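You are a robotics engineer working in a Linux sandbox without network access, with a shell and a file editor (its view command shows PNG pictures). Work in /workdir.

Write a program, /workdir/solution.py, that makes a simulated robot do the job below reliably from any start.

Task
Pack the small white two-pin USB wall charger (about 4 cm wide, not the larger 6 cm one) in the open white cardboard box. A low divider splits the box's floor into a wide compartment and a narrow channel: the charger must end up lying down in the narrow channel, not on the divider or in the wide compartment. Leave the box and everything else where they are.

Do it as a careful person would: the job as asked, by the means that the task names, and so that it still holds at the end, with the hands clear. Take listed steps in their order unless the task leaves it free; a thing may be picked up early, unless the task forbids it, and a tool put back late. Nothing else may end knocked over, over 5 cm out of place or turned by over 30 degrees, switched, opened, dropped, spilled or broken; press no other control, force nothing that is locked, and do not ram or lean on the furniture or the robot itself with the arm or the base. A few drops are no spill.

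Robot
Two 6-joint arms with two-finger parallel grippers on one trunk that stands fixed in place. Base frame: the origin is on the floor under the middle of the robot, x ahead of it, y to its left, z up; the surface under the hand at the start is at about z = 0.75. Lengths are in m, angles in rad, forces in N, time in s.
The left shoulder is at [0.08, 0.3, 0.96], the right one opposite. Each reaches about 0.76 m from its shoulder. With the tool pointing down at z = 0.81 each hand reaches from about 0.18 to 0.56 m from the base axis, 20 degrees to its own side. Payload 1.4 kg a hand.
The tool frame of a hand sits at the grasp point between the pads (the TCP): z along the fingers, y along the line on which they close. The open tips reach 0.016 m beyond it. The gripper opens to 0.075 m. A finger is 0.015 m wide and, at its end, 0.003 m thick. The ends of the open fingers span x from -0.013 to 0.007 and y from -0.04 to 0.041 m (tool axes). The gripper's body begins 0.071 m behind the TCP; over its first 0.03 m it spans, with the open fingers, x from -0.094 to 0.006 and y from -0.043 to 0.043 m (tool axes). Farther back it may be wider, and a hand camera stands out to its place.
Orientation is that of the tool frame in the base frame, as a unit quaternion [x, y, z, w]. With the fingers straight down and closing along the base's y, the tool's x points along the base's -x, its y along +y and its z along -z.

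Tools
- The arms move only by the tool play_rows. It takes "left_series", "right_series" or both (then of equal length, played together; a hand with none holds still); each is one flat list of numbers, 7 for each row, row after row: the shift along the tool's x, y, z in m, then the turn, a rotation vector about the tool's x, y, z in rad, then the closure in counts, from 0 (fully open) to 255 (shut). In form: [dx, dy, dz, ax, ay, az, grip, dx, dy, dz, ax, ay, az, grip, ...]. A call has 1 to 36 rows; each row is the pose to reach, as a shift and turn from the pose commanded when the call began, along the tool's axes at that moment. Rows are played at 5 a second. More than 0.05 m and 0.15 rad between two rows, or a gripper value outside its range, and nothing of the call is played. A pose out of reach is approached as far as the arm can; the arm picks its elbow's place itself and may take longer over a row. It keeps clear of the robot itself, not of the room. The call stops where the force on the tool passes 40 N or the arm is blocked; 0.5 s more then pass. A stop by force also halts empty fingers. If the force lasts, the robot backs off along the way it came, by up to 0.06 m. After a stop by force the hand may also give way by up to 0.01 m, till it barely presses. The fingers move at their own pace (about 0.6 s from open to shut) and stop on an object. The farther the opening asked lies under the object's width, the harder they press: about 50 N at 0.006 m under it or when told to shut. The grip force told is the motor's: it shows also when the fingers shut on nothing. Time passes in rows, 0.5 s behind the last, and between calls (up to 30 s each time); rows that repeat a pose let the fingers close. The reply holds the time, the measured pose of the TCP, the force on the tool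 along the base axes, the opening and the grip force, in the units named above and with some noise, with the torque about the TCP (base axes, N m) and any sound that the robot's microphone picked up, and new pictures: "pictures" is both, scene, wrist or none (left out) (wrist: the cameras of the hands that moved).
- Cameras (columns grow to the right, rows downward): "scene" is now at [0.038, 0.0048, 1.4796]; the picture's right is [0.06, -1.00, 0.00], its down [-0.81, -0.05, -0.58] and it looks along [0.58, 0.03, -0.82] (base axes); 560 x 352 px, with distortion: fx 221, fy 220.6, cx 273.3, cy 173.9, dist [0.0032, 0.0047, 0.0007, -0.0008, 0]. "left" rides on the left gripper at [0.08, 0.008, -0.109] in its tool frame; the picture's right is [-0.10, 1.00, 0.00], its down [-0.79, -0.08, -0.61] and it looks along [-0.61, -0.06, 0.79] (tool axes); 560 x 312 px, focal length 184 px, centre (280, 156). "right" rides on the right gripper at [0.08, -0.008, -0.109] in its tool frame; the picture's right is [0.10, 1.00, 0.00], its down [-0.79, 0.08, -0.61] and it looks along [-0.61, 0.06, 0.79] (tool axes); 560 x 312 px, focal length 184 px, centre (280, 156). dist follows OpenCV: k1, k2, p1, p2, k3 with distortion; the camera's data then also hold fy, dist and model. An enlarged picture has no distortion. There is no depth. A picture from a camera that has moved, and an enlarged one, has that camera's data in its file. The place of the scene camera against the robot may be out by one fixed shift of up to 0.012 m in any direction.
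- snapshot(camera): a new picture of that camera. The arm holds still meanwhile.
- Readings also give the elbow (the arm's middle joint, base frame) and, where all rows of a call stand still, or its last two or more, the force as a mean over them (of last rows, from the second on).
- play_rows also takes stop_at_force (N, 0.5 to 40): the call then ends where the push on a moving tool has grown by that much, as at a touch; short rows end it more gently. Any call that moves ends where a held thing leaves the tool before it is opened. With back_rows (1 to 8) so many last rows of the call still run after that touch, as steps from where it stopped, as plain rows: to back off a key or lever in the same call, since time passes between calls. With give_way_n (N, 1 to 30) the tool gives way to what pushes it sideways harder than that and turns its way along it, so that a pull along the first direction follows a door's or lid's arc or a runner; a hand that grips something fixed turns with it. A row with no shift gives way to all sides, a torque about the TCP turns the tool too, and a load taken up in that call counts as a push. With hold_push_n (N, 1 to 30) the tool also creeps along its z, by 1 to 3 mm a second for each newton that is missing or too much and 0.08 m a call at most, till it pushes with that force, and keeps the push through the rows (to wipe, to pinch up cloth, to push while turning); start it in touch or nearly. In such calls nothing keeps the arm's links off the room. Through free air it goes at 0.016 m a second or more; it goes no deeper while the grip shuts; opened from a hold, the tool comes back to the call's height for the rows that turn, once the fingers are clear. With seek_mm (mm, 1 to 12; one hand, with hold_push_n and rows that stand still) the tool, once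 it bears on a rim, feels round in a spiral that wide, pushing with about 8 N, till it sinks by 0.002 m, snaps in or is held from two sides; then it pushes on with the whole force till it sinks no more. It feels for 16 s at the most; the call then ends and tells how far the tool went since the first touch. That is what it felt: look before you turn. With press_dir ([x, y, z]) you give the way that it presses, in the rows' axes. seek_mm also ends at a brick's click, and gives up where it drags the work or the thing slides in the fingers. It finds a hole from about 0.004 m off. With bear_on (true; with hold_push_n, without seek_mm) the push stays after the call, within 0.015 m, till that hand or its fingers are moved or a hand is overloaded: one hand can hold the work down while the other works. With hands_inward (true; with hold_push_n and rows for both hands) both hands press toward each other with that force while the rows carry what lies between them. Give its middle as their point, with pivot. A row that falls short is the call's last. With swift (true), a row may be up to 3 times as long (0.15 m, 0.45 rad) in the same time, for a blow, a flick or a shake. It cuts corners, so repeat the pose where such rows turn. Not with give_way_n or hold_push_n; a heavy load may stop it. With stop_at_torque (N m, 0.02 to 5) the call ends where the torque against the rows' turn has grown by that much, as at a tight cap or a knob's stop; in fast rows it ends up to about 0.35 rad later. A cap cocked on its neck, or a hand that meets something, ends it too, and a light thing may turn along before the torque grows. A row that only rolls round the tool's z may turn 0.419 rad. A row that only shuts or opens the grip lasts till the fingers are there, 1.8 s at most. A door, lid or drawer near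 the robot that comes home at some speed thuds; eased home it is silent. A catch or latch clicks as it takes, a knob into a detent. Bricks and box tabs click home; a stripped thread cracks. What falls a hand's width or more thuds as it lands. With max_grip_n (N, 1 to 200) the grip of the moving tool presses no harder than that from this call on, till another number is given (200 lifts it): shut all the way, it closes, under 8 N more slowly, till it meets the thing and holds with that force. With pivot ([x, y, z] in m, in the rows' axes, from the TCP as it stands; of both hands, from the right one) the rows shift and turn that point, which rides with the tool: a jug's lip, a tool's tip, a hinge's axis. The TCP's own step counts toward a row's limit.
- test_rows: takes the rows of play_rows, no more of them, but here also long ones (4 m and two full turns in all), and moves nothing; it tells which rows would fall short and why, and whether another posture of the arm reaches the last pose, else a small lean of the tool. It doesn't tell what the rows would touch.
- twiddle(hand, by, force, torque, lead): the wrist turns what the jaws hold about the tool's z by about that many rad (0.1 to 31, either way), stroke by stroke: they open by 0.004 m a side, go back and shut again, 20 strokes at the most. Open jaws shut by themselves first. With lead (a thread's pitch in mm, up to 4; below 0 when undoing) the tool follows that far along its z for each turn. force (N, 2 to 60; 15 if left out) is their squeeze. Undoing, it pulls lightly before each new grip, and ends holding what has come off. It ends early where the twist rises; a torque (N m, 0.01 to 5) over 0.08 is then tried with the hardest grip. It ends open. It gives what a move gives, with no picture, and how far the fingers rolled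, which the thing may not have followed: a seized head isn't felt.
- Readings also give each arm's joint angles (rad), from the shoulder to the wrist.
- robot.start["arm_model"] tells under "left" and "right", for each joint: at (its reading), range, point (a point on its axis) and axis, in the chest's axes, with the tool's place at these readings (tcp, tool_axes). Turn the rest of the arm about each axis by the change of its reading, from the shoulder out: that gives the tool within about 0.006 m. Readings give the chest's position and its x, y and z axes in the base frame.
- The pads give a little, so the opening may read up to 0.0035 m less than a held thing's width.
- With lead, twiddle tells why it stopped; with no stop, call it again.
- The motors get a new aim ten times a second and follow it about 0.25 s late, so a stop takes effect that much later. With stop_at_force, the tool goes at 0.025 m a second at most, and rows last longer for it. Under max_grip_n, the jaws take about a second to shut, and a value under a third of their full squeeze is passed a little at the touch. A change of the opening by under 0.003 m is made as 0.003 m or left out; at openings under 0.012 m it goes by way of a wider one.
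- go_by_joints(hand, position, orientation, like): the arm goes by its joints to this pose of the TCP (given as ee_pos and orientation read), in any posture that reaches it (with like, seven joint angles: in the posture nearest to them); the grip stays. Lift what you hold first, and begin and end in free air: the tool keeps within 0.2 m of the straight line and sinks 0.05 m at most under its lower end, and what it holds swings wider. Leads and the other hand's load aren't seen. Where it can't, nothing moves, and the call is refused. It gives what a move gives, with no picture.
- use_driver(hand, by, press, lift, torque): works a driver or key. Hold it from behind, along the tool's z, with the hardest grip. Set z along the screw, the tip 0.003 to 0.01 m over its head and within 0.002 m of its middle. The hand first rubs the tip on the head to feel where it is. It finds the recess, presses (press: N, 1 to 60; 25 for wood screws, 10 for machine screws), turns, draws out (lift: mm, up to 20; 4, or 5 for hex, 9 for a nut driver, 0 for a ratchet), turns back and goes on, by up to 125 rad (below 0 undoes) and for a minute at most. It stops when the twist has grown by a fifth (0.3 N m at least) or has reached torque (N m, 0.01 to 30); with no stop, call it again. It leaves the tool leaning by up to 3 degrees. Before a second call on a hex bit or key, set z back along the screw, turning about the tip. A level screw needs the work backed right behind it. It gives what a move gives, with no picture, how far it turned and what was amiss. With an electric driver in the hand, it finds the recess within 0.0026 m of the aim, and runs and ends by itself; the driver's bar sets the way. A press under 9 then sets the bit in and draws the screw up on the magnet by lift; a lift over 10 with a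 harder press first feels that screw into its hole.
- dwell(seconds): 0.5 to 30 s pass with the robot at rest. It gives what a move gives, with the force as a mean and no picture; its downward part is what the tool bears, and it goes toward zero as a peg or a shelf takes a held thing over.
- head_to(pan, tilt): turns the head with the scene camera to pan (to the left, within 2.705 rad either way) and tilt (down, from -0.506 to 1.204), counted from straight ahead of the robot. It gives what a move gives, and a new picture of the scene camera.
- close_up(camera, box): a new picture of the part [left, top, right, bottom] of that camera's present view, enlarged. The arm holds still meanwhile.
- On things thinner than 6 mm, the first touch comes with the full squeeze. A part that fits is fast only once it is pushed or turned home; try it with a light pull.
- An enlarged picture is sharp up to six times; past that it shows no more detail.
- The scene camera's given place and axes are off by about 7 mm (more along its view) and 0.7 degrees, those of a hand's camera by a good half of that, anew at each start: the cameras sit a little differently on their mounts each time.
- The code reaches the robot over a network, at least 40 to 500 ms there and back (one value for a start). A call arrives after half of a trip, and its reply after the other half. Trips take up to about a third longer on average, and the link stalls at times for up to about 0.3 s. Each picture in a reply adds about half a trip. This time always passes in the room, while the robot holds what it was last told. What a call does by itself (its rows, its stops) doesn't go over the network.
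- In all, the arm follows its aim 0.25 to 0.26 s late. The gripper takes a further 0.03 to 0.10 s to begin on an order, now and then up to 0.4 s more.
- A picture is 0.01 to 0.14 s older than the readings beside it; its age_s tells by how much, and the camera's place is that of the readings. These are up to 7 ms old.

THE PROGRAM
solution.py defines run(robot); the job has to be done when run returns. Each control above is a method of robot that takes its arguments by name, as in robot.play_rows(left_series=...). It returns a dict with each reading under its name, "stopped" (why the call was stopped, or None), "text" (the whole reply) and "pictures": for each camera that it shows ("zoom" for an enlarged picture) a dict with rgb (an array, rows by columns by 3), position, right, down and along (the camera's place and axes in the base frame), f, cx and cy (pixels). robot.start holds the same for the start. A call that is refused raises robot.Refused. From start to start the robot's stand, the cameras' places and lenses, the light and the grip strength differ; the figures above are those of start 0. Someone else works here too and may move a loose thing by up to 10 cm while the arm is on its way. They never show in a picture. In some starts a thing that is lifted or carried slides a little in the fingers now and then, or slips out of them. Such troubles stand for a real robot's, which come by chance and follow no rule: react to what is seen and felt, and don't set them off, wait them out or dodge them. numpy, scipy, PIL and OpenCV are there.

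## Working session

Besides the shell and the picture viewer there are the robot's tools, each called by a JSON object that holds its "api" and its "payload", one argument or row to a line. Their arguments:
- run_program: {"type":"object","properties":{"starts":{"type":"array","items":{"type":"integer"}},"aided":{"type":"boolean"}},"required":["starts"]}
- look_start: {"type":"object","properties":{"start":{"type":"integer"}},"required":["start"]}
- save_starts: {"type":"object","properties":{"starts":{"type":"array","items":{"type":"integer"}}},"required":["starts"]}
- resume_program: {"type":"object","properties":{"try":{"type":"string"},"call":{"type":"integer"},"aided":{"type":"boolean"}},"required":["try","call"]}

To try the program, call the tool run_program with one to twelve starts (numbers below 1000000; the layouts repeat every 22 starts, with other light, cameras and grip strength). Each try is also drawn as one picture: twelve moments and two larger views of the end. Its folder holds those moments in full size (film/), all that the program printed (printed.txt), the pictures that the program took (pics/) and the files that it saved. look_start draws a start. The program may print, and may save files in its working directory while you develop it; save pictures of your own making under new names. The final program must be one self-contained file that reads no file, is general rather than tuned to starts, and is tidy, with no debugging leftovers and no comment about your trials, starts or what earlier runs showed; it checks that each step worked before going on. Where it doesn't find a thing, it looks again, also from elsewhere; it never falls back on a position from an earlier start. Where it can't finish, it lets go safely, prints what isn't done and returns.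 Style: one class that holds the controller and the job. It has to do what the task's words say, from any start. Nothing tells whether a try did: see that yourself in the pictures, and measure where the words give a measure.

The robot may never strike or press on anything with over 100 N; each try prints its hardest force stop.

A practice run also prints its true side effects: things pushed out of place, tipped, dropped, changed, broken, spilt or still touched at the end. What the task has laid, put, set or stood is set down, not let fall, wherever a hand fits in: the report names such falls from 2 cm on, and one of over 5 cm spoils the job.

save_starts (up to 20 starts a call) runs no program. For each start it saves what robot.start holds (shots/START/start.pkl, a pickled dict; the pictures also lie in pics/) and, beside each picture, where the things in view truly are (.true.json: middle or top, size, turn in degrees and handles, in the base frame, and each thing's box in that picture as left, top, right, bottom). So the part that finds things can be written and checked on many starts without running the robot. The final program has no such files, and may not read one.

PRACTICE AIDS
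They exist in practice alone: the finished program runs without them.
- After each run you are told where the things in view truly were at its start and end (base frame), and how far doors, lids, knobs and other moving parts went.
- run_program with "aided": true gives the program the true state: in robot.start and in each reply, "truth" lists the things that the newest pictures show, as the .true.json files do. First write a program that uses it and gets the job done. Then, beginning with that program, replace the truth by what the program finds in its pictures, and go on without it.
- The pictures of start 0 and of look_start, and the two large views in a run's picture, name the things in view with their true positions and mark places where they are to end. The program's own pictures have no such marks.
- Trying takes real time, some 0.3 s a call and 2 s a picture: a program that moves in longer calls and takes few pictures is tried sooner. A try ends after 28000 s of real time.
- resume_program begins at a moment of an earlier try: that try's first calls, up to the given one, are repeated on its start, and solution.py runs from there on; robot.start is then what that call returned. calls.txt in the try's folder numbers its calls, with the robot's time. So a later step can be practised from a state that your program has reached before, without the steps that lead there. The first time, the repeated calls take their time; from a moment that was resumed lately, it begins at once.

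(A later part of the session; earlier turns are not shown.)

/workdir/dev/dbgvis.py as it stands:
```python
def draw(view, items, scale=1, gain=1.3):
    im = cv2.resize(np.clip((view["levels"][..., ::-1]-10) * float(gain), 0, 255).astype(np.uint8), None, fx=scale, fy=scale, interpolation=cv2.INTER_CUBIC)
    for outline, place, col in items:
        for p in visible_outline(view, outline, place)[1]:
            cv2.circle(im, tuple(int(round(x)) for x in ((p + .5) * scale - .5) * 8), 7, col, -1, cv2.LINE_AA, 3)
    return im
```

```bash
cd /workdir && sed -n 800,1219p solution.py; for s in runs/024_*; do echo $s; cat $s/printed.txt; done
```

```text
        def crossings():
            yield [start, goal]
            up, over = self.overhead(start, held=self.held), self.overhead(goal, held=self.held)
            yield from ([up, goal], [start, over], [up, over], [up, *self.swing(up, over), over])

        start = self.tool
        for crossing in filter(self.is_free, crossings()):
            stops = [stop for stop in crossing if stop is not start and stop is not goal] + [goal]
            if "would meet" not in self.robot.test_rows(**self.series(map(self.as_read, stops)))["text"]:
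                return stops
        return []

    # ------------------------------------------------------------ moving

    def series(self, aims):
        """The working arm's rows for these tool poses, with the present closure."""
        steps = [difference(inverse(self.aims[self.side]) @ aim, np.eye(4)) for aim in aims]
        return {f"{self.side}_series": [float(v) for step in steps for v in (*step[3:], *step[:3], self.closure)]}

    def play(self, aims):
        """Commands these tool poses one after the other."""
        rows = [row for a, b in zip([self.aims[self.side]] + aims, aims) for row in between(a, b, 0.048, 0.135)]
        for first in range(0, len(rows), 30):
            chunk = rows[first:first + 30]
            self.readings = self.robot.play_rows(**self.series(chunk))
            self.aims[self.side] = chunk[-1]
            lost = self.held is not None and self.opening < 0.015
            if lost:
                self.held = None
            astray = np.linalg.norm(difference(chunk[-1], self.reading(self.side))[3:]) > 0.03
            if self.readings["stopped"] or astray or "would meet" in self.readings["text"]:
                self.aims[self.side], self.doubt = self.reading(self.side), 0.8
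                raise RuntimeError(f"the arm stopped ({self.readings['stopped'] or 'short of its goal'})")
            if lost:
                raise RuntimeError("the charger has left the fingers")

    def steer(self, postures):
        """Takes the joints through these angles, aiming past each by as much as friction leaves them behind."""
        steps = np.diff([self.joints(self.side), *postures], axis=0)
        self.play([self.chain(joints, self.side)[0] for joints in postures + JOINT_PLAY * (steps / 0.002).clip(-1, 1)])
        error = difference(self.reading(self.side), self.chain(postures[-1], self.side)[0])
        self.aims[self.side] = nudged(self.aims[self.side], self.doubt * error)
        self.doubt /= 1 + self.doubt

    def move(self, stops, pace=0.034):
        """Moves the tool straight through these true poses, by at most pace a row."""
        path = [place for a, b in zip([self.tool] + stops, stops) for place in between(a, b, pace, 0.11)]
        last = difference(([self.tool] + path)[-2], path[-1])
        if np.linalg.norm(last[3:]) > 0.012:
            path.insert(-1, nudged(path[-1], 0.3 * last))
        postures = [self.joints(self.side)]
        for place in path:
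            postures.append(self.solve(place, postures[-1]))
            if postures[-1] is None:
                raise RuntimeError("a pose is out of reach")
        self.steer(postures[1:])

    def settle(self, goal):
        """Moves gently to a nearby pose. The last millimetres are made without the shoulder, which moves in jerks."""
        if np.abs(difference(goal, self.tool) / spread(3, 0.007)).max() > 1:
            self.move([goal], pace=0.012)
        scale = spread(1, 0.0005)
        for attempt, tolerance in enumerate((0.001, 0.0011, 0.0015, 0.002, 0.0028)):
            error = difference(goal, self.tool)
            if np.abs(error / spread(2, tolerance)).max() < 1:
                break
            if attempt > 1 and error[5] < -0.007:
                raise RuntimeError("the hand rests on something")
            joints = self.joints(self.side)
            slopes = self.chain(joints, self.side)[2] * (1, 0, 1, 1, 1, 1)
            self.steer([joints + np.linalg.lstsq(slopes / scale[:, None], error / scale, rcond=None)[0]])

    def travel(self, goal):
        stops = self.route(goal)
        if not stops:
            raise RuntimeError("there is no free way for the hand")
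        self.move(stops)

    def rise(self):
        self.travel(self.overhead(self.tool, held=self.held))

    def set_opening(self, opening):
        self.closure = round(255 * (1 - min(opening, MAX_OPENING) / MAX_OPENING))
        self.play([self.aims[self.side]] * 2)

    def stand_clear(self):
        if self.tool[2, 3] < TABLE_Z + 0.06:
            self.try_to(self.move, [lifted(self.tool, 0.025)], 0.012)
        if np.linalg.norm(difference(self.homes[self.side], self.tool)[3:]) > 0.07:
            self.travel(self.homes[self.side])
        if self.closure and self.held is None:
            self.set_opening(MAX_OPENING)

    def use_arm(self, side):
        if side != self.side:
            self.stand_clear()
            self.side, self.skew, self.sag = side, np.eye(3), 0.0

    def packing_arm(self):
        """The arm on the wide compartment's side, from which the fingers can lean into the channel."""
        return min(SIDES, key=lambda side: apply(inverse(self.box), self.shoulder(side))[1])

    # ------------------------------------------------------------ looking

    def locate_eye(self, side):
        """A hand camera's pose in its tool frame, corrected by the outline of the fingers in its picture."""
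        picture = self.robot.start["pictures"][side]
        given = inverse(self.reading(side)) @ camera_pose(picture)
        tool, share = fit_pose(make_view(picture, np.eye(4)), finger_outline(self.readings[f"{side}_width"]),
                               inverse(given), spread(0.25, (0.003, 0.003, 0.005)), pivot=np.zeros(3))
        return inverse(tool) if share > 0.6 else given

    def view_of(self, camera, picture):
        """A picture made ready for fitting, with the robot's own parts masked."""
        if camera == "scene":
            view = make_view(picture, self.head_fix @ camera_pose(picture))
            for side in SIDES:
                hide(view, self.reading(side), finger_solids(self.readings[f"{side}_width"]))
                for *centre, radius in self.arm_balls(self.joints(side), side):
                    hide(view, pose(view["pose"][:3, :3], centre), [(radius + 0.012) * CIRCLE])
        else:
            view = make_view(picture, self.tool @ self.eyes[camera])
            hide(view, self.tool, finger_solids(self.opening) + [PALM])
        view["box"] = self.box
        return view

    def snapshot(self, camera):
        return self.view_of(camera, self.robot.snapshot(camera=camera)["pictures"][camera])

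    def close_up(self, camera, centre, radius=0.06):
        """An enlarged view of the ball round this point."""
        wide = self.view_of(camera, self.scene if camera == "scene" else self.robot.start["pictures"][camera])
        size = np.array(wide["hidden"].shape[::-1])
        depth = max(apply(inverse(wide["pose"]), centre)[2], 0.05)
        half = size / 2 * np.clip(2 * radius * wide["f"][1] / depth / size[1], 1 / 6, 1)
        middle = np.clip(project(wide, centre), half, size - half)
        frame = [int(round(value)) for value in (*(middle - half), *(middle + half))]
        return self.view_of(camera, self.robot.close_up(camera=camera, box=frame)["pictures"]["zoom"])

    def turn_head(self, pan, tilt):
        self.readings = self.robot.head_to(pan=pan, tilt=tilt)
        self.scene = self.readings["pictures"]["scene"]
        return self.view_of("scene", self.scene)

    def find_box(self):
        """Locates the box with the scene camera. That it stands level on the table corrects the camera's pose."""
        for pan, tilt in HEAD_TURNS:
            view = self.turn_head(pan, tilt)
            for guess in ([] if self.box is None else [self.box]) + rim_candidates(view):
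                fits = [fit_pose(view, box_outline, guess @ pose(turn("z", yaw)), spread((1, 1, 2), 0.014))
                        for yaw in (0, 180)]
                seen, share = max(fits, key=lambda fit: fit[1])
                if share > 0.78:
                    self.box = lifted(levelled(seen), TABLE_Z - seen[2, 3])
                    self.head_fix = self.box @ inverse(seen) @ self.head_fix
                    return
        raise RuntimeError("the box was not found")

    def search_table(self, pan, tilt):
        view = self.turn_head(pan, tilt)
        hide(view, self.box, [BOX_CORNERS], margin=1)
        for spot in [spot for spot in pale_spots(view) if self.within_reach(spot)][:3]:
            yield recognise(self.close_up("scene", spot), spot, (0,))

    def search_box(self):
        for y in (np.mean(CHANNEL_Y), 0, -np.mean(CHANNEL_Y)):
            self.travel(self.overhead(self.box @ pose(turn("xz", (180, -90)), (0, 0.8 * y, CRUISE))))
            for spot in odd_spots(self.sight_box(spread(3, 0.012)), self.box)[:2]:
                yield recognise(self.close_up(self.side, spot), spot, (FLOOR, INSERT_TOP))
        self.stand_clear()

    def find_charger(self):
        """Looks for the charger on the table ahead, then inside the box, then to either side."""
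        ahead, *aside = (self.search_table(pan, tilt) for pan, tilt in HEAD_TURNS)
        for charger in itertools.chain(ahead, self.search_box(), *aside):
            if charger is not None:
                if not self.over_box(charger[:3, 3]):
                    self.free_spots.append(charger[:2, 3])
                return resting(charger)
        raise RuntimeError("the charger was not found")

    def within_reach(self, point):
        return point[0] > 0.18 and any(np.linalg.norm(point - self.shoulder(side)) < 0.7 for side in SIDES)

    def correct_tool(self, seen, rotation, height):
        """Puts it down to the readings where a thing is seen off its known rotation and height. Gives its pose."""
        in_tool = inverse(self.tool) @ seen
        self.skew = pure(rotation @ seen[:3, :3].T @ self.skew)
        self.sag += (self.tool @ in_tool)[2, 3] - height
        return self.tool @ in_tool

    def sight_box(self, sigma):
        """Locates the box against the hand with the hand's camera, and gives that view."""
        view = self.snapshot(self.side)
        if self.held is not None:
            hide(view, self.tool @ self.held, CHARGER)
        for widening in (1, 2):
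            seen, share = fit_pose(view, box_outline, self.box, sigma * widening, self.tool[:3, 3], 1200 * widening)
            if share > 0.62:
                self.box = self.correct_tool(seen, self.box[:3, :3], TABLE_Z)
                return {**view, "pose": self.tool @ self.eyes[self.side], "box": self.box}
        raise RuntimeError("the box is not where it was")

    def sight_charger(self, guess, sigma, camera=None):
        """Locates the charger near the guess, with the hand's camera unless another is named."""
        seen = track(self.close_up(camera or self.side, guess[:3, 3]), guess, sigma)
        if seen is None:
            raise RuntimeError("the charger is not where it was")
        return seen

    def sight_load(self):
        self.held = inverse(self.tool) @ self.sight_charger(self.tool @ self.held, spread(4, 0.003))

    def is_packed(self, charger):
        """Whether the charger lies flat on the box's floor with its middle in the channel."""
        inside = inverse(self.box) @ charger
        x, y, z = inside[:3, 3]
        return (upright_axis(inside) == 2 and slant(inside) < LEANING and abs(x) < IN_X
                and abs(y - np.mean(CHANNEL_Y)) < 0.009 and z < FLOOR + HALF_BODY[2] + 0.005)

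    def confirm(self, charger):
        """Checks the charger's pose as the hand saw it, and that it is still there once the hand has stood clear."""
        if not self.is_packed(charger):
            raise RuntimeError("the charger does not lie flat in the channel")
        inside = inverse(self.box) @ charger
        self.stand_clear()
        self.find_box()
        seen = self.sight_charger(self.box @ inside, spread(1, 0.004), "scene")
        return np.linalg.norm(difference(seen, self.box @ inside)[3:]) < 0.012

    # ------------------------------------------------------------ handling the charger

    def room_for(self, grasp, width):
        """The hand's room at this pose and on its way up from there, opened for this width."""
        opening = width + FINGER_ROOM
        room = self.clearance([grasp, lifted(grasp, 0.03)], opening, spare=0.8)
        if room > 0:
            room = min(room, self.clearance(between(grasp, self.overhead(grasp, opening), 0.02, 0.1), opening))
        return room

    def choose_grip(self, charger):
        """A grip from which the charger can be packed or, failing that, the roomiest one of either arm."""
        if upright_axis(charger) == 2:
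            for lean, tilt, sign in itertools.product((0, 8, -8), PACKING_TILTS, (1, -1)):
                grip = grip_pose(charger, 0, sign, tilt, lean)
                if self.room_for(charger @ grip, grip_width(grip)) > 0.011 and self.route(charger @ grip):
                    return grip
        grips = all_grips(charger)
        for side in (self.side, self.idle_side):
            self.use_arm(side)
            rooms = np.minimum([self.room_for(charger @ grip, grip_width(grip)) for grip in grips], 0.012)
            for k in np.argsort(-rooms, kind="stable")[:20]:
                if rooms[k] > 0.004 and self.route(charger @ grips[k]):
                    return grips[k]
        raise RuntimeError("the charger lies where it cannot be gripped")

    def hover_in_box(self, charger, grip):
        """Lowers the open hand to just over the charger in the box, and gives its pose as seen from there."""
        inside = inverse(self.box) @ charger
        self.travel(self.overhead(charger @ grip))
        self.sight_box(spread(3, 0.012))
        self.move(self.way_down(self.box @ inside @ grip), pace=0.025)
        self.sight_box(spread(1.5, 0.005))
        return self.sight_charger(self.box @ inside, spread(3, 0.005))

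    def hover_on_table(self, charger, grip):
        """Brings the open hand to just over the charger on the table, and gives its pose as seen from there."""
        self.travel(self.way_down(charger @ grip)[-1])
        seen = self.sight_charger(charger, spread(3.5, 0.009))
        if slant(seen) < LEANING:
            seen = self.correct_tool(seen, levelled(seen)[:3, :3], TABLE_Z + HALF_BODY[upright_axis(seen)])
        offset = seen[:2, 3] - charger[:2, 3]
        if np.linalg.norm(offset) < 0.022:  # so little is the scene camera's error, which the box's place shares
            self.box[:2, 3] += offset
        return seen

    def pick(self, charger, grip):
        """Closes in on the charger step by step, looking again at each, grips it and lifts it a little."""
        width = grip_width(grip)
        self.set_opening(width + FINGER_ROOM)
        hover = self.hover_in_box if self.over_box(charger[:3, 3]) else self.hover_on_table
        charger = hover(charger, grip)
        if self.clearance([resting(charger) @ grip]) < 0:
            raise RuntimeError("there is no room for the chosen grip")
        between_pins = width == 2 * HALF_BODY[0]
        for height, tolerance in ((0.02, 0.003), (0, 0.002 if between_pins else 0.003)):
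            for _ in range(4):
                self.settle(lifted(resting(charger) @ grip, height))
                charger = self.sight_charger(resting(charger), spread(1.5, 0.003))
                miss = difference(lifted(resting(charger) @ grip, height), self.tool)
                if np.linalg.norm(miss[3:]) < tolerance and abs(miss[2]) < np.radians(2.5):
                    break
            if np.linalg.norm(miss[3:]) > 2 * tolerance:
                raise RuntimeError("the fingers did not line up with the charger")
        self.set_opening(0)
        if abs(self.opening - width) > 0.006:
            self.set_opening(width + FINGER_ROOM)
            raise RuntimeError("the fingers missed the charger")
        self.held = squared(inverse(self.tool) @ charger)
        self.lift()

    def comes_free(self):
        """Raises the hand a little. True if the charger has come up and the box has not."""
        depth = self.tool[2, 3]
        self.move([lifted(self.tool, 0.03)], pace=0.01)
        if self.over_box(self.tool[:3, 3]):
            self.sight_box(spread(3, 0.012))
        return self.tool[2, 3] > depth + 0.01

    def lift(self):
        """Lifts the gripped charger, or lets go of it again where it was if it does not come free."""
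        grasp, estimates = self.joints(self.side), (self.skew, self.sag, self.box)
        if not self.try_to(self.comes_free):
            self.skew, self.sag, self.box = estimates
            if self.held is not None:
                self.try_to(self.steer, [grasp])
                self.release()
            raise RuntimeError("the charger did not come up")

    def is_held_well(self):
        self.sight_load()
        return self.packing_turn() is not None

    def release(self):
        self.held = None
        self.set_opening(self.opening + FINGER_ROOM)

    def laying_poses(self):
        """Tool poses that hold the charger just over the table, those that leave it flat and easy to pack first."""
        spots = np.array(self.free_spots + [np.mean([home[:2, 3] for home in self.homes.values()], axis=0)])
        room = distance_to(WALLS, apply(inverse(self.box), np.insert(spots, 2, TABLE_Z, axis=1)))
        spot = spots[room.clip(max=0.09).argmax()]
        for yaw, tilt in itertools.product((0, 30, -30, 60, -60, 90), (0, 12, 25, 38, 50)):
            for hinge, flat in itertools.product(CIRCLE if tilt else CIRCLE[:1], FLAT_TURNS):
                rotation = spin(hinge * np.radians(tilt)) @ turn("z", yaw) @ flat
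                height = TABLE_Z + 0.003 - (CHARGER_POINTS @ rotation[2]).min()
                yield pose(rotation, (*spot, height)) @ inverse(self.held)

    def lay_on_table(self):
        """Lays the held charger flat on the table, where it can be gripped anew."""
        for place in self.laying_poses():
            if place[2, 2] < -0.5 and self.room_for(place, self.opening) > 0.007 and self.route(lifted(place, 0.03)):
                break
        else:
            raise RuntimeError("there is no room to lay the charger down")
        self.travel(lifted(place, 0.03))
        self.try_to(self.settle, place)
        self.release()
        self.move([self.tool @ pose(position=(0, 0, -0.04))], pace=0.012)

    def lower_and_release(self):
        """Sets the held charger down on whatever is under it."""
        place = self.tool
        while self.clearance([lifted(place, -0.003)], held=self.held) > LOW_ALLOWANCE:
            place = lifted(place, -0.003)
        self.try_to(self.settle, place)
        self.release()

    def packing_pose(self, rotation, height, gap=LOWERING_GAP):
        """The tool pose that holds the charger at the recess, so high over the floor and so far from the divider."""
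        body = CHARGER[0] @ rotation.T
        position = (np.mean(RECESS_X), CHANNEL_Y[0] + gap - body[:, 1].min(), FLOOR + height - body[:, 2].min())
        return self.box @ pose(rotation, position) @ inverse(self.held)

    def packing_turn(self, kept=None):
        """The flattest turn of the held charger, in the box's frame, at which it can be set into the channel."""
        def room(rotation, spare):
            places = [self.packing_pose(rotation, height) for height in (0, ABOVE_INSERTS)]
            return self.clearance(places, self.opening + FINGER_ROOM, spare=spare)

        if abs(self.held[1, 0]) < 0.9:
            return None
        if kept is not None and room(kept, 0.6) > 0.007:
            return kept
        flat = max(FLAT_TURNS, key=lambda rotation: (rotation @ self.held[2, :3]) @ (0, 1, -1))
        for roll, pitch in itertools.product((0, 7, -7, 14, -14), range(0, 21, 2)):
            rotation = turn("xy", (roll, -np.sign(self.box[0, 0]) * pitch)) @ flat
            if room(rotation, 1) > 0.011:
                return rotation
        return None

    def plan_packing(self, kept=None):
        """The charger's turn, and the tool's pose that holds it just over the channel."""
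        rotation = self.packing_turn(kept)
        if rotation is None:
            raise RuntimeError("the charger sits badly in the fingers")
        return rotation, self.packing_pose(rotation, ABOVE_INSERTS)

    def pack(self):
        """Lowers the held charger into the channel, lets go and gives the pose in which it is then seen."""
        self.rise()
        self.travel(self.way_down(self.plan_packing()[1])[0])
        self.sight_box(spread(3, 0.012))
        rotation, low = self.plan_packing()
        self.move(self.way_down(low), pace=0.025)
        for tolerance in (0.0018, 0.0018, 0.0022, 0.0026, 0.003, 0.003):
            self.sight_box(spread(1.2, 0.004))
            self.sight_load()
            rotation, low = self.plan_packing(rotation)
            miss = difference(low @ self.held, self.tool @ self.held)
            if np.abs(miss / spread(3, np.multiply((1.7, 1, 3), tolerance))).max() < 1:
                break
            self.settle(low)
        else:
            raise RuntimeError("the charger did not line up with the channel")
        self.move([self.packing_pose(rotation, 0.006)], pace=0.007)
        self.sight_box(spread(1, 0.003))
        bottom = self.packing_pose(rotation, 0.0005, gap=0.0015)
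        if np.linalg.norm(difference(bottom, self.tool)[3:]) > 0.014:
            raise RuntimeError("the charger did not go down into the channel")
        self.settle(bottom)
        charger = levelled(self.tool @ self.held)
        self.release()
        self.move([lifted(self.tool, 0.02), self.way_down(low)[-1]], pace=0.012)
        self.sight_box(spread(1.5, 0.005))
        return self.sight_charger(charger, spread(3, 0.003))


def run(robot):
    ChargerPacker(robot).run()
runs/024_start132
The charger lies in the narrow channel.
runs/024_start133
The charger lies in the narrow channel.
runs/024_start134
The charger lies in the narrow channel.
runs/024_start135
The charger lies in the narrow channel.
runs/024_start136
The charger lies in the narrow channel.
runs/024_start137
The charger lies in the narrow channel.
runs/024_start138
The charger lies in the narrow channel.
runs/024_start139
The charger lies in the narrow channel.
runs/024_start140
The charger lies in the narrow channel.
runs/024_start141
The charger lies in the narrow channel.
runs/024_start142
The charger lies in the narrow channel.
runs/024_start143
The charger lies in the narrow channel.
```

```bash
cd /workdir && md5sum solution.py && cp solution.py keep/solution_024.py && cp dev/part1.py keep/part1_024.py && cp dev/part2.py keep/part2_024.py && cat dev/build.sh && cat dev/sc_slip.py && ls runs | grep 018
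```

```text
2de28bb0bc0aaa999cb73ff25e5ad672  solution.py
#!/bin/bash
cd /workdir; cat dev/part1.py dev/part2.py > dev/main.py
if [ "$1" = debug ]; then cat dev/main.py dev/dbgvis.py dev/debug.py $2 > solution.py; else cp dev/main.py solution.py; fi
python3 -m py_compile solution.py


def _setup(p):
    """stop the arm and drop the charger somewhere along the real carry path, once"""
    rng = np.random.default_rng(int(p.robot.start['pictures']['scene']['rgb'].sum()))
    def pack():
        del p.pack
        low = p.plan_packing()[1]; e = p.way_down(low)[0]
        u = rng.uniform(-2, 1)
        if u < -1: p.move([lifted(p.tool, .18 * (u + 2))])
        elif u < 0: p.travel(pose(position=(.07 * u, 0, 0)) @ e)
        else:
            p.travel(e); p.sight_box(spread(3, .012)); low = p.plan_packing()[1]; e = p.way_down(low)[0]
            p.move([e, nudged(e, .8 * u * difference(low, e))])
        _log('DROP', u); p.release(); p.set_opening(0)

        raise RuntimeError('hook drop')
    p.pack = pack
018_start25
018_start29
018_start31
018_start32
018_start41
018_start42
018_start43
018_start44
```

```bash
cd /workdir && dev/build.sh debug dev/sc_slip.py && cat dev/debug.py | head -120
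```

```text
import pickle, time as _time
np.set_printoptions(precision=1, suppress=True, linewidth=200)
_LOG = open('dbg.txt', 'w'); _N = [0]; _FITS = []; _J = []; _P = [None]; _TR = {}
def _log(*a): print(*a, file=_LOG, flush=True)
_fit = fit_pose
def _fmt(d): return '%s%s' % (np.degrees(d[:3]), d[3:] * 1e3)
def fit_pose(view, outline, guess, sigma, pivot=None, count=1200):
    place, share = _fit(view, outline, guess, sigma, pivot, count)
    name = outline.__name__[:3].strip('<')
    if 'id' not in view:
        _N[0] += 1; view['id'] = _N[0]; view['best'] = {}
    if share > view['best'].get(name, -1):
        view['best'][name] = share
        im = draw(view, [(outline, place, (0, 0, 255))]); cv2.putText(im, '%.2f' % share, (500, 16), 0, .5, (0, 255, 255))
        cv2.imwrite('fit%03d_%s.jpg' % (view['id'], name), im)
        _FITS[:] = [f for f in _FITS if (f['id'], f['name']) != (view['id'], name)]
        _FITS.append(dict(id=view['id'], name=name, png=cv2.imencode('.png', (view['levels'] - 10).astype(np.uint8))[1], hid=cv2.imencode('.png', view['hidden'])[1], pose=view['pose'], f=view['f'], c=view['c'], box=view.get('box'), guess=guess, sigma=sigma, pivot=pivot, place=place, share=share, truth=dict(_TR)))
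    if count >= 1200:
        extra = ''
        if name == 'cha':
            r = inverse(view['box']) @ place
            extra = 'inbox %s %s' % (r[:3, 3] * 1e3, Rotation.from_matrix(r[:3, :3]).as_euler('xyz', degrees=True)) + _truth()
        _log('  fit', view['id'], name, '%.2f' % share, _fmt(difference(place, guess)), extra)
    return place, share
def _truth():
    if 'small USB charger' not in _TR: return ''
    c, b = _TR['small USB charger'], _TR['white box']
    P = pose(turn('z', c['yaw'] - 90) @ turn('y', 90 - c['tilt']), c['centre']) @ pose(None, [-.0095, 0, 0])
    r = inverse(pose(turn('z', b['yaw'] + 90), np.subtract(b['centre'], (0, 0, .075)))) @ P
    return ' TRUE %s yaw %.0f tilt %d z%s' % (r[:3, 3] * 1e3, c['yaw'] - b['yaw'], c['tilt'], c['foot_top_z'])
class _Robot:
    def __init__(s, r): s.r = r; s.start = r.start; s.Refused = r.Refused; s.note(r.start)
    def note(s, o):
        for t in o.get('truth') or []: _TR[t['name']] = t
    def __getattr__(s, n):
        def f(**k):
            o = getattr(s.r, n)(**k); s.note(o)
            if n == 'play_rows':
                h = _P[0].side
                _J.append(dict(t=o['time_s'], n=len(k[h + '_series']) // 7, before=_P[0].joints(h), after=np.delete(o[h + '_joint angles'], 2), want=_W[0], F=o[h + '_contact_force'])); _W[0] = None
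                snd = [l for l in o['text'].split('\n') if 'sound' in l or 'heard' in l or 'thud' in l or 'short' in l]
                _log('t%.1f' % o['time_s'], 'rows', len(k[h + '_series']) // 7, np.array(o[h + '_ee_pos']) * 1e3, 'F', o[h + '_contact_force'], 'w', o[h + '_width'], o[h + '_finger_force'], o['stopped'] or '', snd or '')
            return o
        return f
def _wrap(name):
    f = getattr(ChargerPacker, name)
    def g(self, *a, **k):
        t = _time.process_time()
        if name not in ('move', 'settle'): _log('>', name)
        try: r = f(self, *a, **k)
        except Exception as e: _log('!!', name, repr(e)); raise
        if name == 'move': _log('    miss', _fmt(difference(self.tool, a[0][-1])))
        elif name == 'settle': _log('    settled', _fmt(difference(self.tool, a[0])))
        elif _time.process_time() - t > 4: _log('<', name, 'cpu %.1f' % (_time.process_time() - t))
        return r
    setattr(ChargerPacker, name, g)
for _n in ('move', 'settle', 'travel', 'confirm', 'pick', 'pack', 'find_box', 'find_charger', 'stand_clear', 'choose_grip', 'lay_on_table', 'drag'):
    if hasattr(ChargerPacker, _n): _wrap(_n)
_W = [None]; _st = ChargerPacker.steer
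def _steer(self, postures):
    _W[0] = (postures[-1], postures[-1] - [self.joints(self.side), *postures][-2]); return _st(self, postures)
ChargerPacker.steer = _steer
def run(robot):
    _P[0] = ChargerPacker(_Robot(robot))
    try:
        if '_setup' in globals(): _setup(_P[0])
        _P[0].run()
    finally: pickle.dump(_FITS, open('fits.pkl', 'wb')); pickle.dump(_J, open('joints.pkl', 'wb'))
```

{"api": "run_program", "payload": {
  "starts": [45,46,47,48,49,50,51,52],
  "aided": true
}}

```text
start 45: the program ran to its end; ended at 233 s after 134 calls; force stops 0; side effects: small charger was dropped, not set down; small USB charger was let fall 7 cm into its place; picture: runs/025_start45/film.png
truly, at the start (base frame, m): small USB charger middle [0.331, 0.05, 0.761], turned -90.0 degrees; narrow box compartment top [0.567, 0.049, 0.753], turned -93.0 degrees; white box middle [0.562, -0.05, 0.825], turned -93.0 degrees; thick USB cable middle [0.67, 0.166, 0.759]; battery charger cord middle [0.771, 0.202, 0.761]; cotton bud sachet middle [0.783, -0.181, 0.762], turned -34.0 degrees
truly, at the end (base frame, m): small USB charger middle [0.56, 0.05, 0.765], turned -90.0 degrees; narrow box compartment top [0.567, 0.049, 0.753], turned -93.0 degrees; thick USB cable middle [0.67, 0.166, 0.759]; white box middle [0.562, -0.05, 0.825], turned -93.0 degrees; battery charger plug middle [0.739, 0.149, 0.755], turned 100.0 degrees; battery charger cord middle [0.771, 0.202, 0.761]
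A step failed: hook drop
A step failed: the fingers did not line up with the charger
The charger lies in the narrow channel.

start 46: the program ran to its end; ended at 121 s after 77 calls; force stops 0; side effects: none; picture: runs/025_start46/film.png
truly, at the start (base frame, m): small USB charger middle [0.331, 0.0, 0.761], turned -90.0 degrees; white box middle [0.562, -0.1, 0.825], turned -93.0 degrees; thick USB cable middle [0.67, 0.116, 0.759]; cotton bud sachet middle [0.783, -0.231, 0.762], turned -34.0 degrees; battery charger cord middle [0.771, 0.152, 0.761]
truly, at the end (base frame, m): small USB charger middle [0.564, 0.001, 0.765], turned -93.0 degrees; narrow box compartment top [0.567, -0.001, 0.753], turned -93.0 degrees; white box middle [0.562, -0.1, 0.825], turned -93.0 degrees; thick USB cable middle [0.67, 0.116, 0.759]; battery charger plug middle [0.739, 0.099, 0.755], turned 100.0 degrees; battery charger cord middle [0.771, 0.152, 0.761]
A step failed: hook drop
The charger lies in the narrow channel.

start 47: the program ran to its end; ended at 316 s after 109 calls; force stops 0; side effects: small charger was dropped, not set down; small USB charger was let fall 6 cm into its place; picture: runs/025_start47/film.png
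truly, at the start (base frame, m): small USB charger middle [0.331, -0.05, 0.761], turned -90.0 degrees; narrow box compartment top [0.567, -0.051, 0.753], turned -93.0 degrees; white box middle [0.562, -0.15, 0.825], turned -93.0 degrees; thick USB cable middle [0.67, 0.066, 0.759]; battery charger cord middle [0.771, 0.102, 0.761]; battery charger plug middle [0.739, 0.049, 0.755], turned 100.0 degrees
truly, at the end (base frame, m): small USB charger middle [0.563, -0.022, 0.774], turned 99.0 degrees; narrow box compartment top [0.567, -0.051, 0.753], turned -93.0 degrees; white box middle [0.563, -0.15, 0.825], turned -93.0 degrees; thick USB cable middle [0.67, 0.066, 0.759]; battery charger cord middle [0.771, 0.102, 0.761]; battery charger plug middle [0.739, 0.049, 0.755], turned 100.0 degrees
A step failed: hook drop
A step failed: the charger lies where it cannot be gripped
A step failed: the charger lies where it cannot be gripped
A step failed: the charger lies where it cannot be gripped
A step failed: the charger lies where it cannot be gripped
A step failed: the charger lies where it cannot be gripped
A step failed: the charger lies where it cannot be gripped
A step failed: the charger lies where it cannot be gripped
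Not done: the charger was not seen lying in the narrow channel.

start 48: the program ran to its end; ended at 307 s after 101 calls; force stops 0; side effects: small charger was dropped, not set down; small USB charger was let fall 17 cm into its place; picture: runs/025_start48/film.png
truly, at the start (base frame, m): small USB charger middle [0.331, 0.05, 0.761], turned -90.0 degrees; narrow box compartment top [0.567, 0.049, 0.753], turned -93.0 degrees; white box middle [0.562, -0.05, 0.825], turned -93.0 degrees; thick USB cable middle [0.67, 0.166, 0.759]; battery charger cord middle [0.771, 0.202, 0.761]; cotton bud sachet middle [0.783, -0.181, 0.762], turned -34.0 degrees
truly, at the end (base frame, m): small USB charger middle [0.514, 0.045, 0.773], turned 180.0 degrees; narrow box compartment top [0.567, 0.049, 0.753], turned -93.0 degrees; thick USB cable middle [0.67, 0.166, 0.759]; white box middle [0.563, -0.05, 0.825], turned -93.0 degrees; battery charger cord middle [0.771, 0.202, 0.761]
A step failed: hook drop
A step failed: the charger lies where it cannot be gripped
A step failed: the charger lies where it cannot be gripped
A step failed: the charger lies where it cannot be gripped
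A step failed: the charger lies where it cannot be gripped
A step failed: the charger lies where it cannot be gripped
A step failed: the charger lies where it cannot be gripped
A step failed: the charger lies where it cannot be gripped
Not done: the charger was not seen lying in the narrow channel.

start 49: the program ran to its end; ended at 240 s after 139 calls; force stops 0; side effects: small charger was dropped, not set down; small USB charger was let fall 15 cm into its place; picture: runs/025_start49/film.png
truly, at the start (base frame, m): small USB charger middle [0.331, 0.0, 0.761], turned -90.0 degrees; white box middle [0.562, -0.1, 0.825], turned -93.0 degrees; thick USB cable middle [0.67, 0.116, 0.759]; cotton bud sachet middle [0.783, -0.231, 0.762], turned -34.0 degrees; battery charger plug middle [0.739, 0.099, 0.755], turned 100.0 degrees; battery charger cord middle [0.771, 0.152, 0.761]
truly, at the end (base frame, m): small USB charger middle [0.565, -0.002, 0.765], turned 89.0 degrees; narrow box compartment top [0.571, -0.003, 0.753], turned -92.0 degrees; white box middle [0.568, -0.102, 0.825], turned -92.0 degrees; thick USB cable middle [0.67, 0.116, 0.759]; battery charger plug middle [0.739, 0.099, 0.755], turned 100.0 degrees; battery charger cord middle [0.771, 0.152, 0.761]
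A step failed: hook drop
A step failed: the arm stopped (short of its goal)
A step failed: the arm stopped (short of its goal)
A step failed: the arm stopped (short of its goal)
The charger lies in the narrow channel.

start 50: the program ran to its end; ended at 313 s after 106 calls; force stops 0; side effects: small charger was dropped, not set down; small USB charger was let fall 8 cm into its place; picture: runs/025_start50/film.png
truly, at the start (base frame, m): small USB charger middle [0.331, -0.05, 0.761], turned -90.0 degrees; narrow box compartment top [0.567, -0.051, 0.753], turned -93.0 degrees; white box middle [0.562, -0.15, 0.825], turned -93.0 degrees; thick USB cable middle [0.67, 0.066, 0.759]; camera base middle [0.734, -0.044, 0.76], turned -128.0 degrees; battery charger cord middle [0.771, 0.102, 0.761]
truly, at the end (base frame, m): small USB charger middle [0.567, -0.021, 0.773], turned 98.0 degrees; narrow box compartment top [0.567, -0.051, 0.753], turned -93.0 degrees; white box middle [0.563, -0.15, 0.825], turned -93.0 degrees; thick USB cable middle [0.67, 0.066, 0.759]; battery charger cord middle [0.771, 0.102, 0.761]
A step failed: hook drop
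A step failed: the charger lies where it cannot be gripped
A step failed: the charger lies where it cannot be gripped
A step failed: the charger lies where it cannot be gripped
A step failed: the charger lies where it cannot be gripped
A step failed: the charger lies where it cannot be gripped
A step failed: the charger lies where it cannot be gripped
A step failed: the charger lies where it cannot be gripped
Not done: the charger was not seen lying in the narrow channel.

start 51: the program ran to its end; ended at 132 s after 71 calls; force stops 0; side effects: none; picture: runs/025_start51/film.png
truly, at the start (base frame, m): small USB charger middle [0.331, 0.05, 0.761], turned -90.0 degrees; narrow box compartment top [0.567, 0.049, 0.753], turned -93.0 degrees; white box middle [0.562, -0.05, 0.825], turned -93.0 degrees; thick USB cable middle [0.67, 0.166, 0.759]; battery charger cord middle [0.771, 0.202, 0.761]; cotton bud sachet middle [0.783, -0.181, 0.762], turned -34.0 degrees; battery charger middle [0.793, 0.119, 0.765], turned 178.0 degrees
truly, at the end (base frame, m): small USB charger middle [0.581, 0.049, 0.765], turned -91.0 degrees; narrow box compartment top [0.567, 0.049, 0.753], turned -93.0 degrees; thick USB cable middle [0.67, 0.166, 0.759]; white box middle [0.562, -0.05, 0.825], turned -93.0 degrees; battery charger plug middle [0.739, 0.149, 0.755], turned 100.0 degrees; battery charger cord middle [0.771, 0.202, 0.761]; battery charger middle [0.793, 0.119, 0.765], turned 178.0 degrees
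A step failed: hook drop
The charger lies in the narrow channel.

start 52: the program ran to its end; ended at 122 s after 93 calls; force stops 0; side effects: none; picture: runs/025_start52/film.png
truly, at the start (base frame, m): small USB charger middle [0.331, 0.0, 0.761], turned -90.0 degrees; narrow box compartment top [0.567, -0.001, 0.753], turned -93.0 degrees; white box middle [0.562, -0.1, 0.825], turned -93.0 degrees; thick USB cable middle [0.67, 0.116, 0.759]; cotton bud sachet middle [0.783, -0.231, 0.762], turned -34.0 degrees; battery charger plug middle [0.739, 0.099, 0.755], turned 100.0 degrees; battery charger cord middle [0.771, 0.152, 0.761]
truly, at the end (base frame, m): small USB charger middle [0.562, -0.001, 0.765], turned -92.0 degrees; narrow box compartment top [0.567, -0.001, 0.753], turned -93.0 degrees; white box middle [0.562, -0.101, 0.825], turned -93.0 degrees; thick USB cable middle [0.67, 0.116, 0.759]; battery charger plug middle [0.739, 0.099, 0.755], turned 100.0 degrees; battery charger cord middle [0.771, 0.152, 0.761]
A step failed: hook drop
A step failed: the hand rests on something
The charger lies in the narrow channel.
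```

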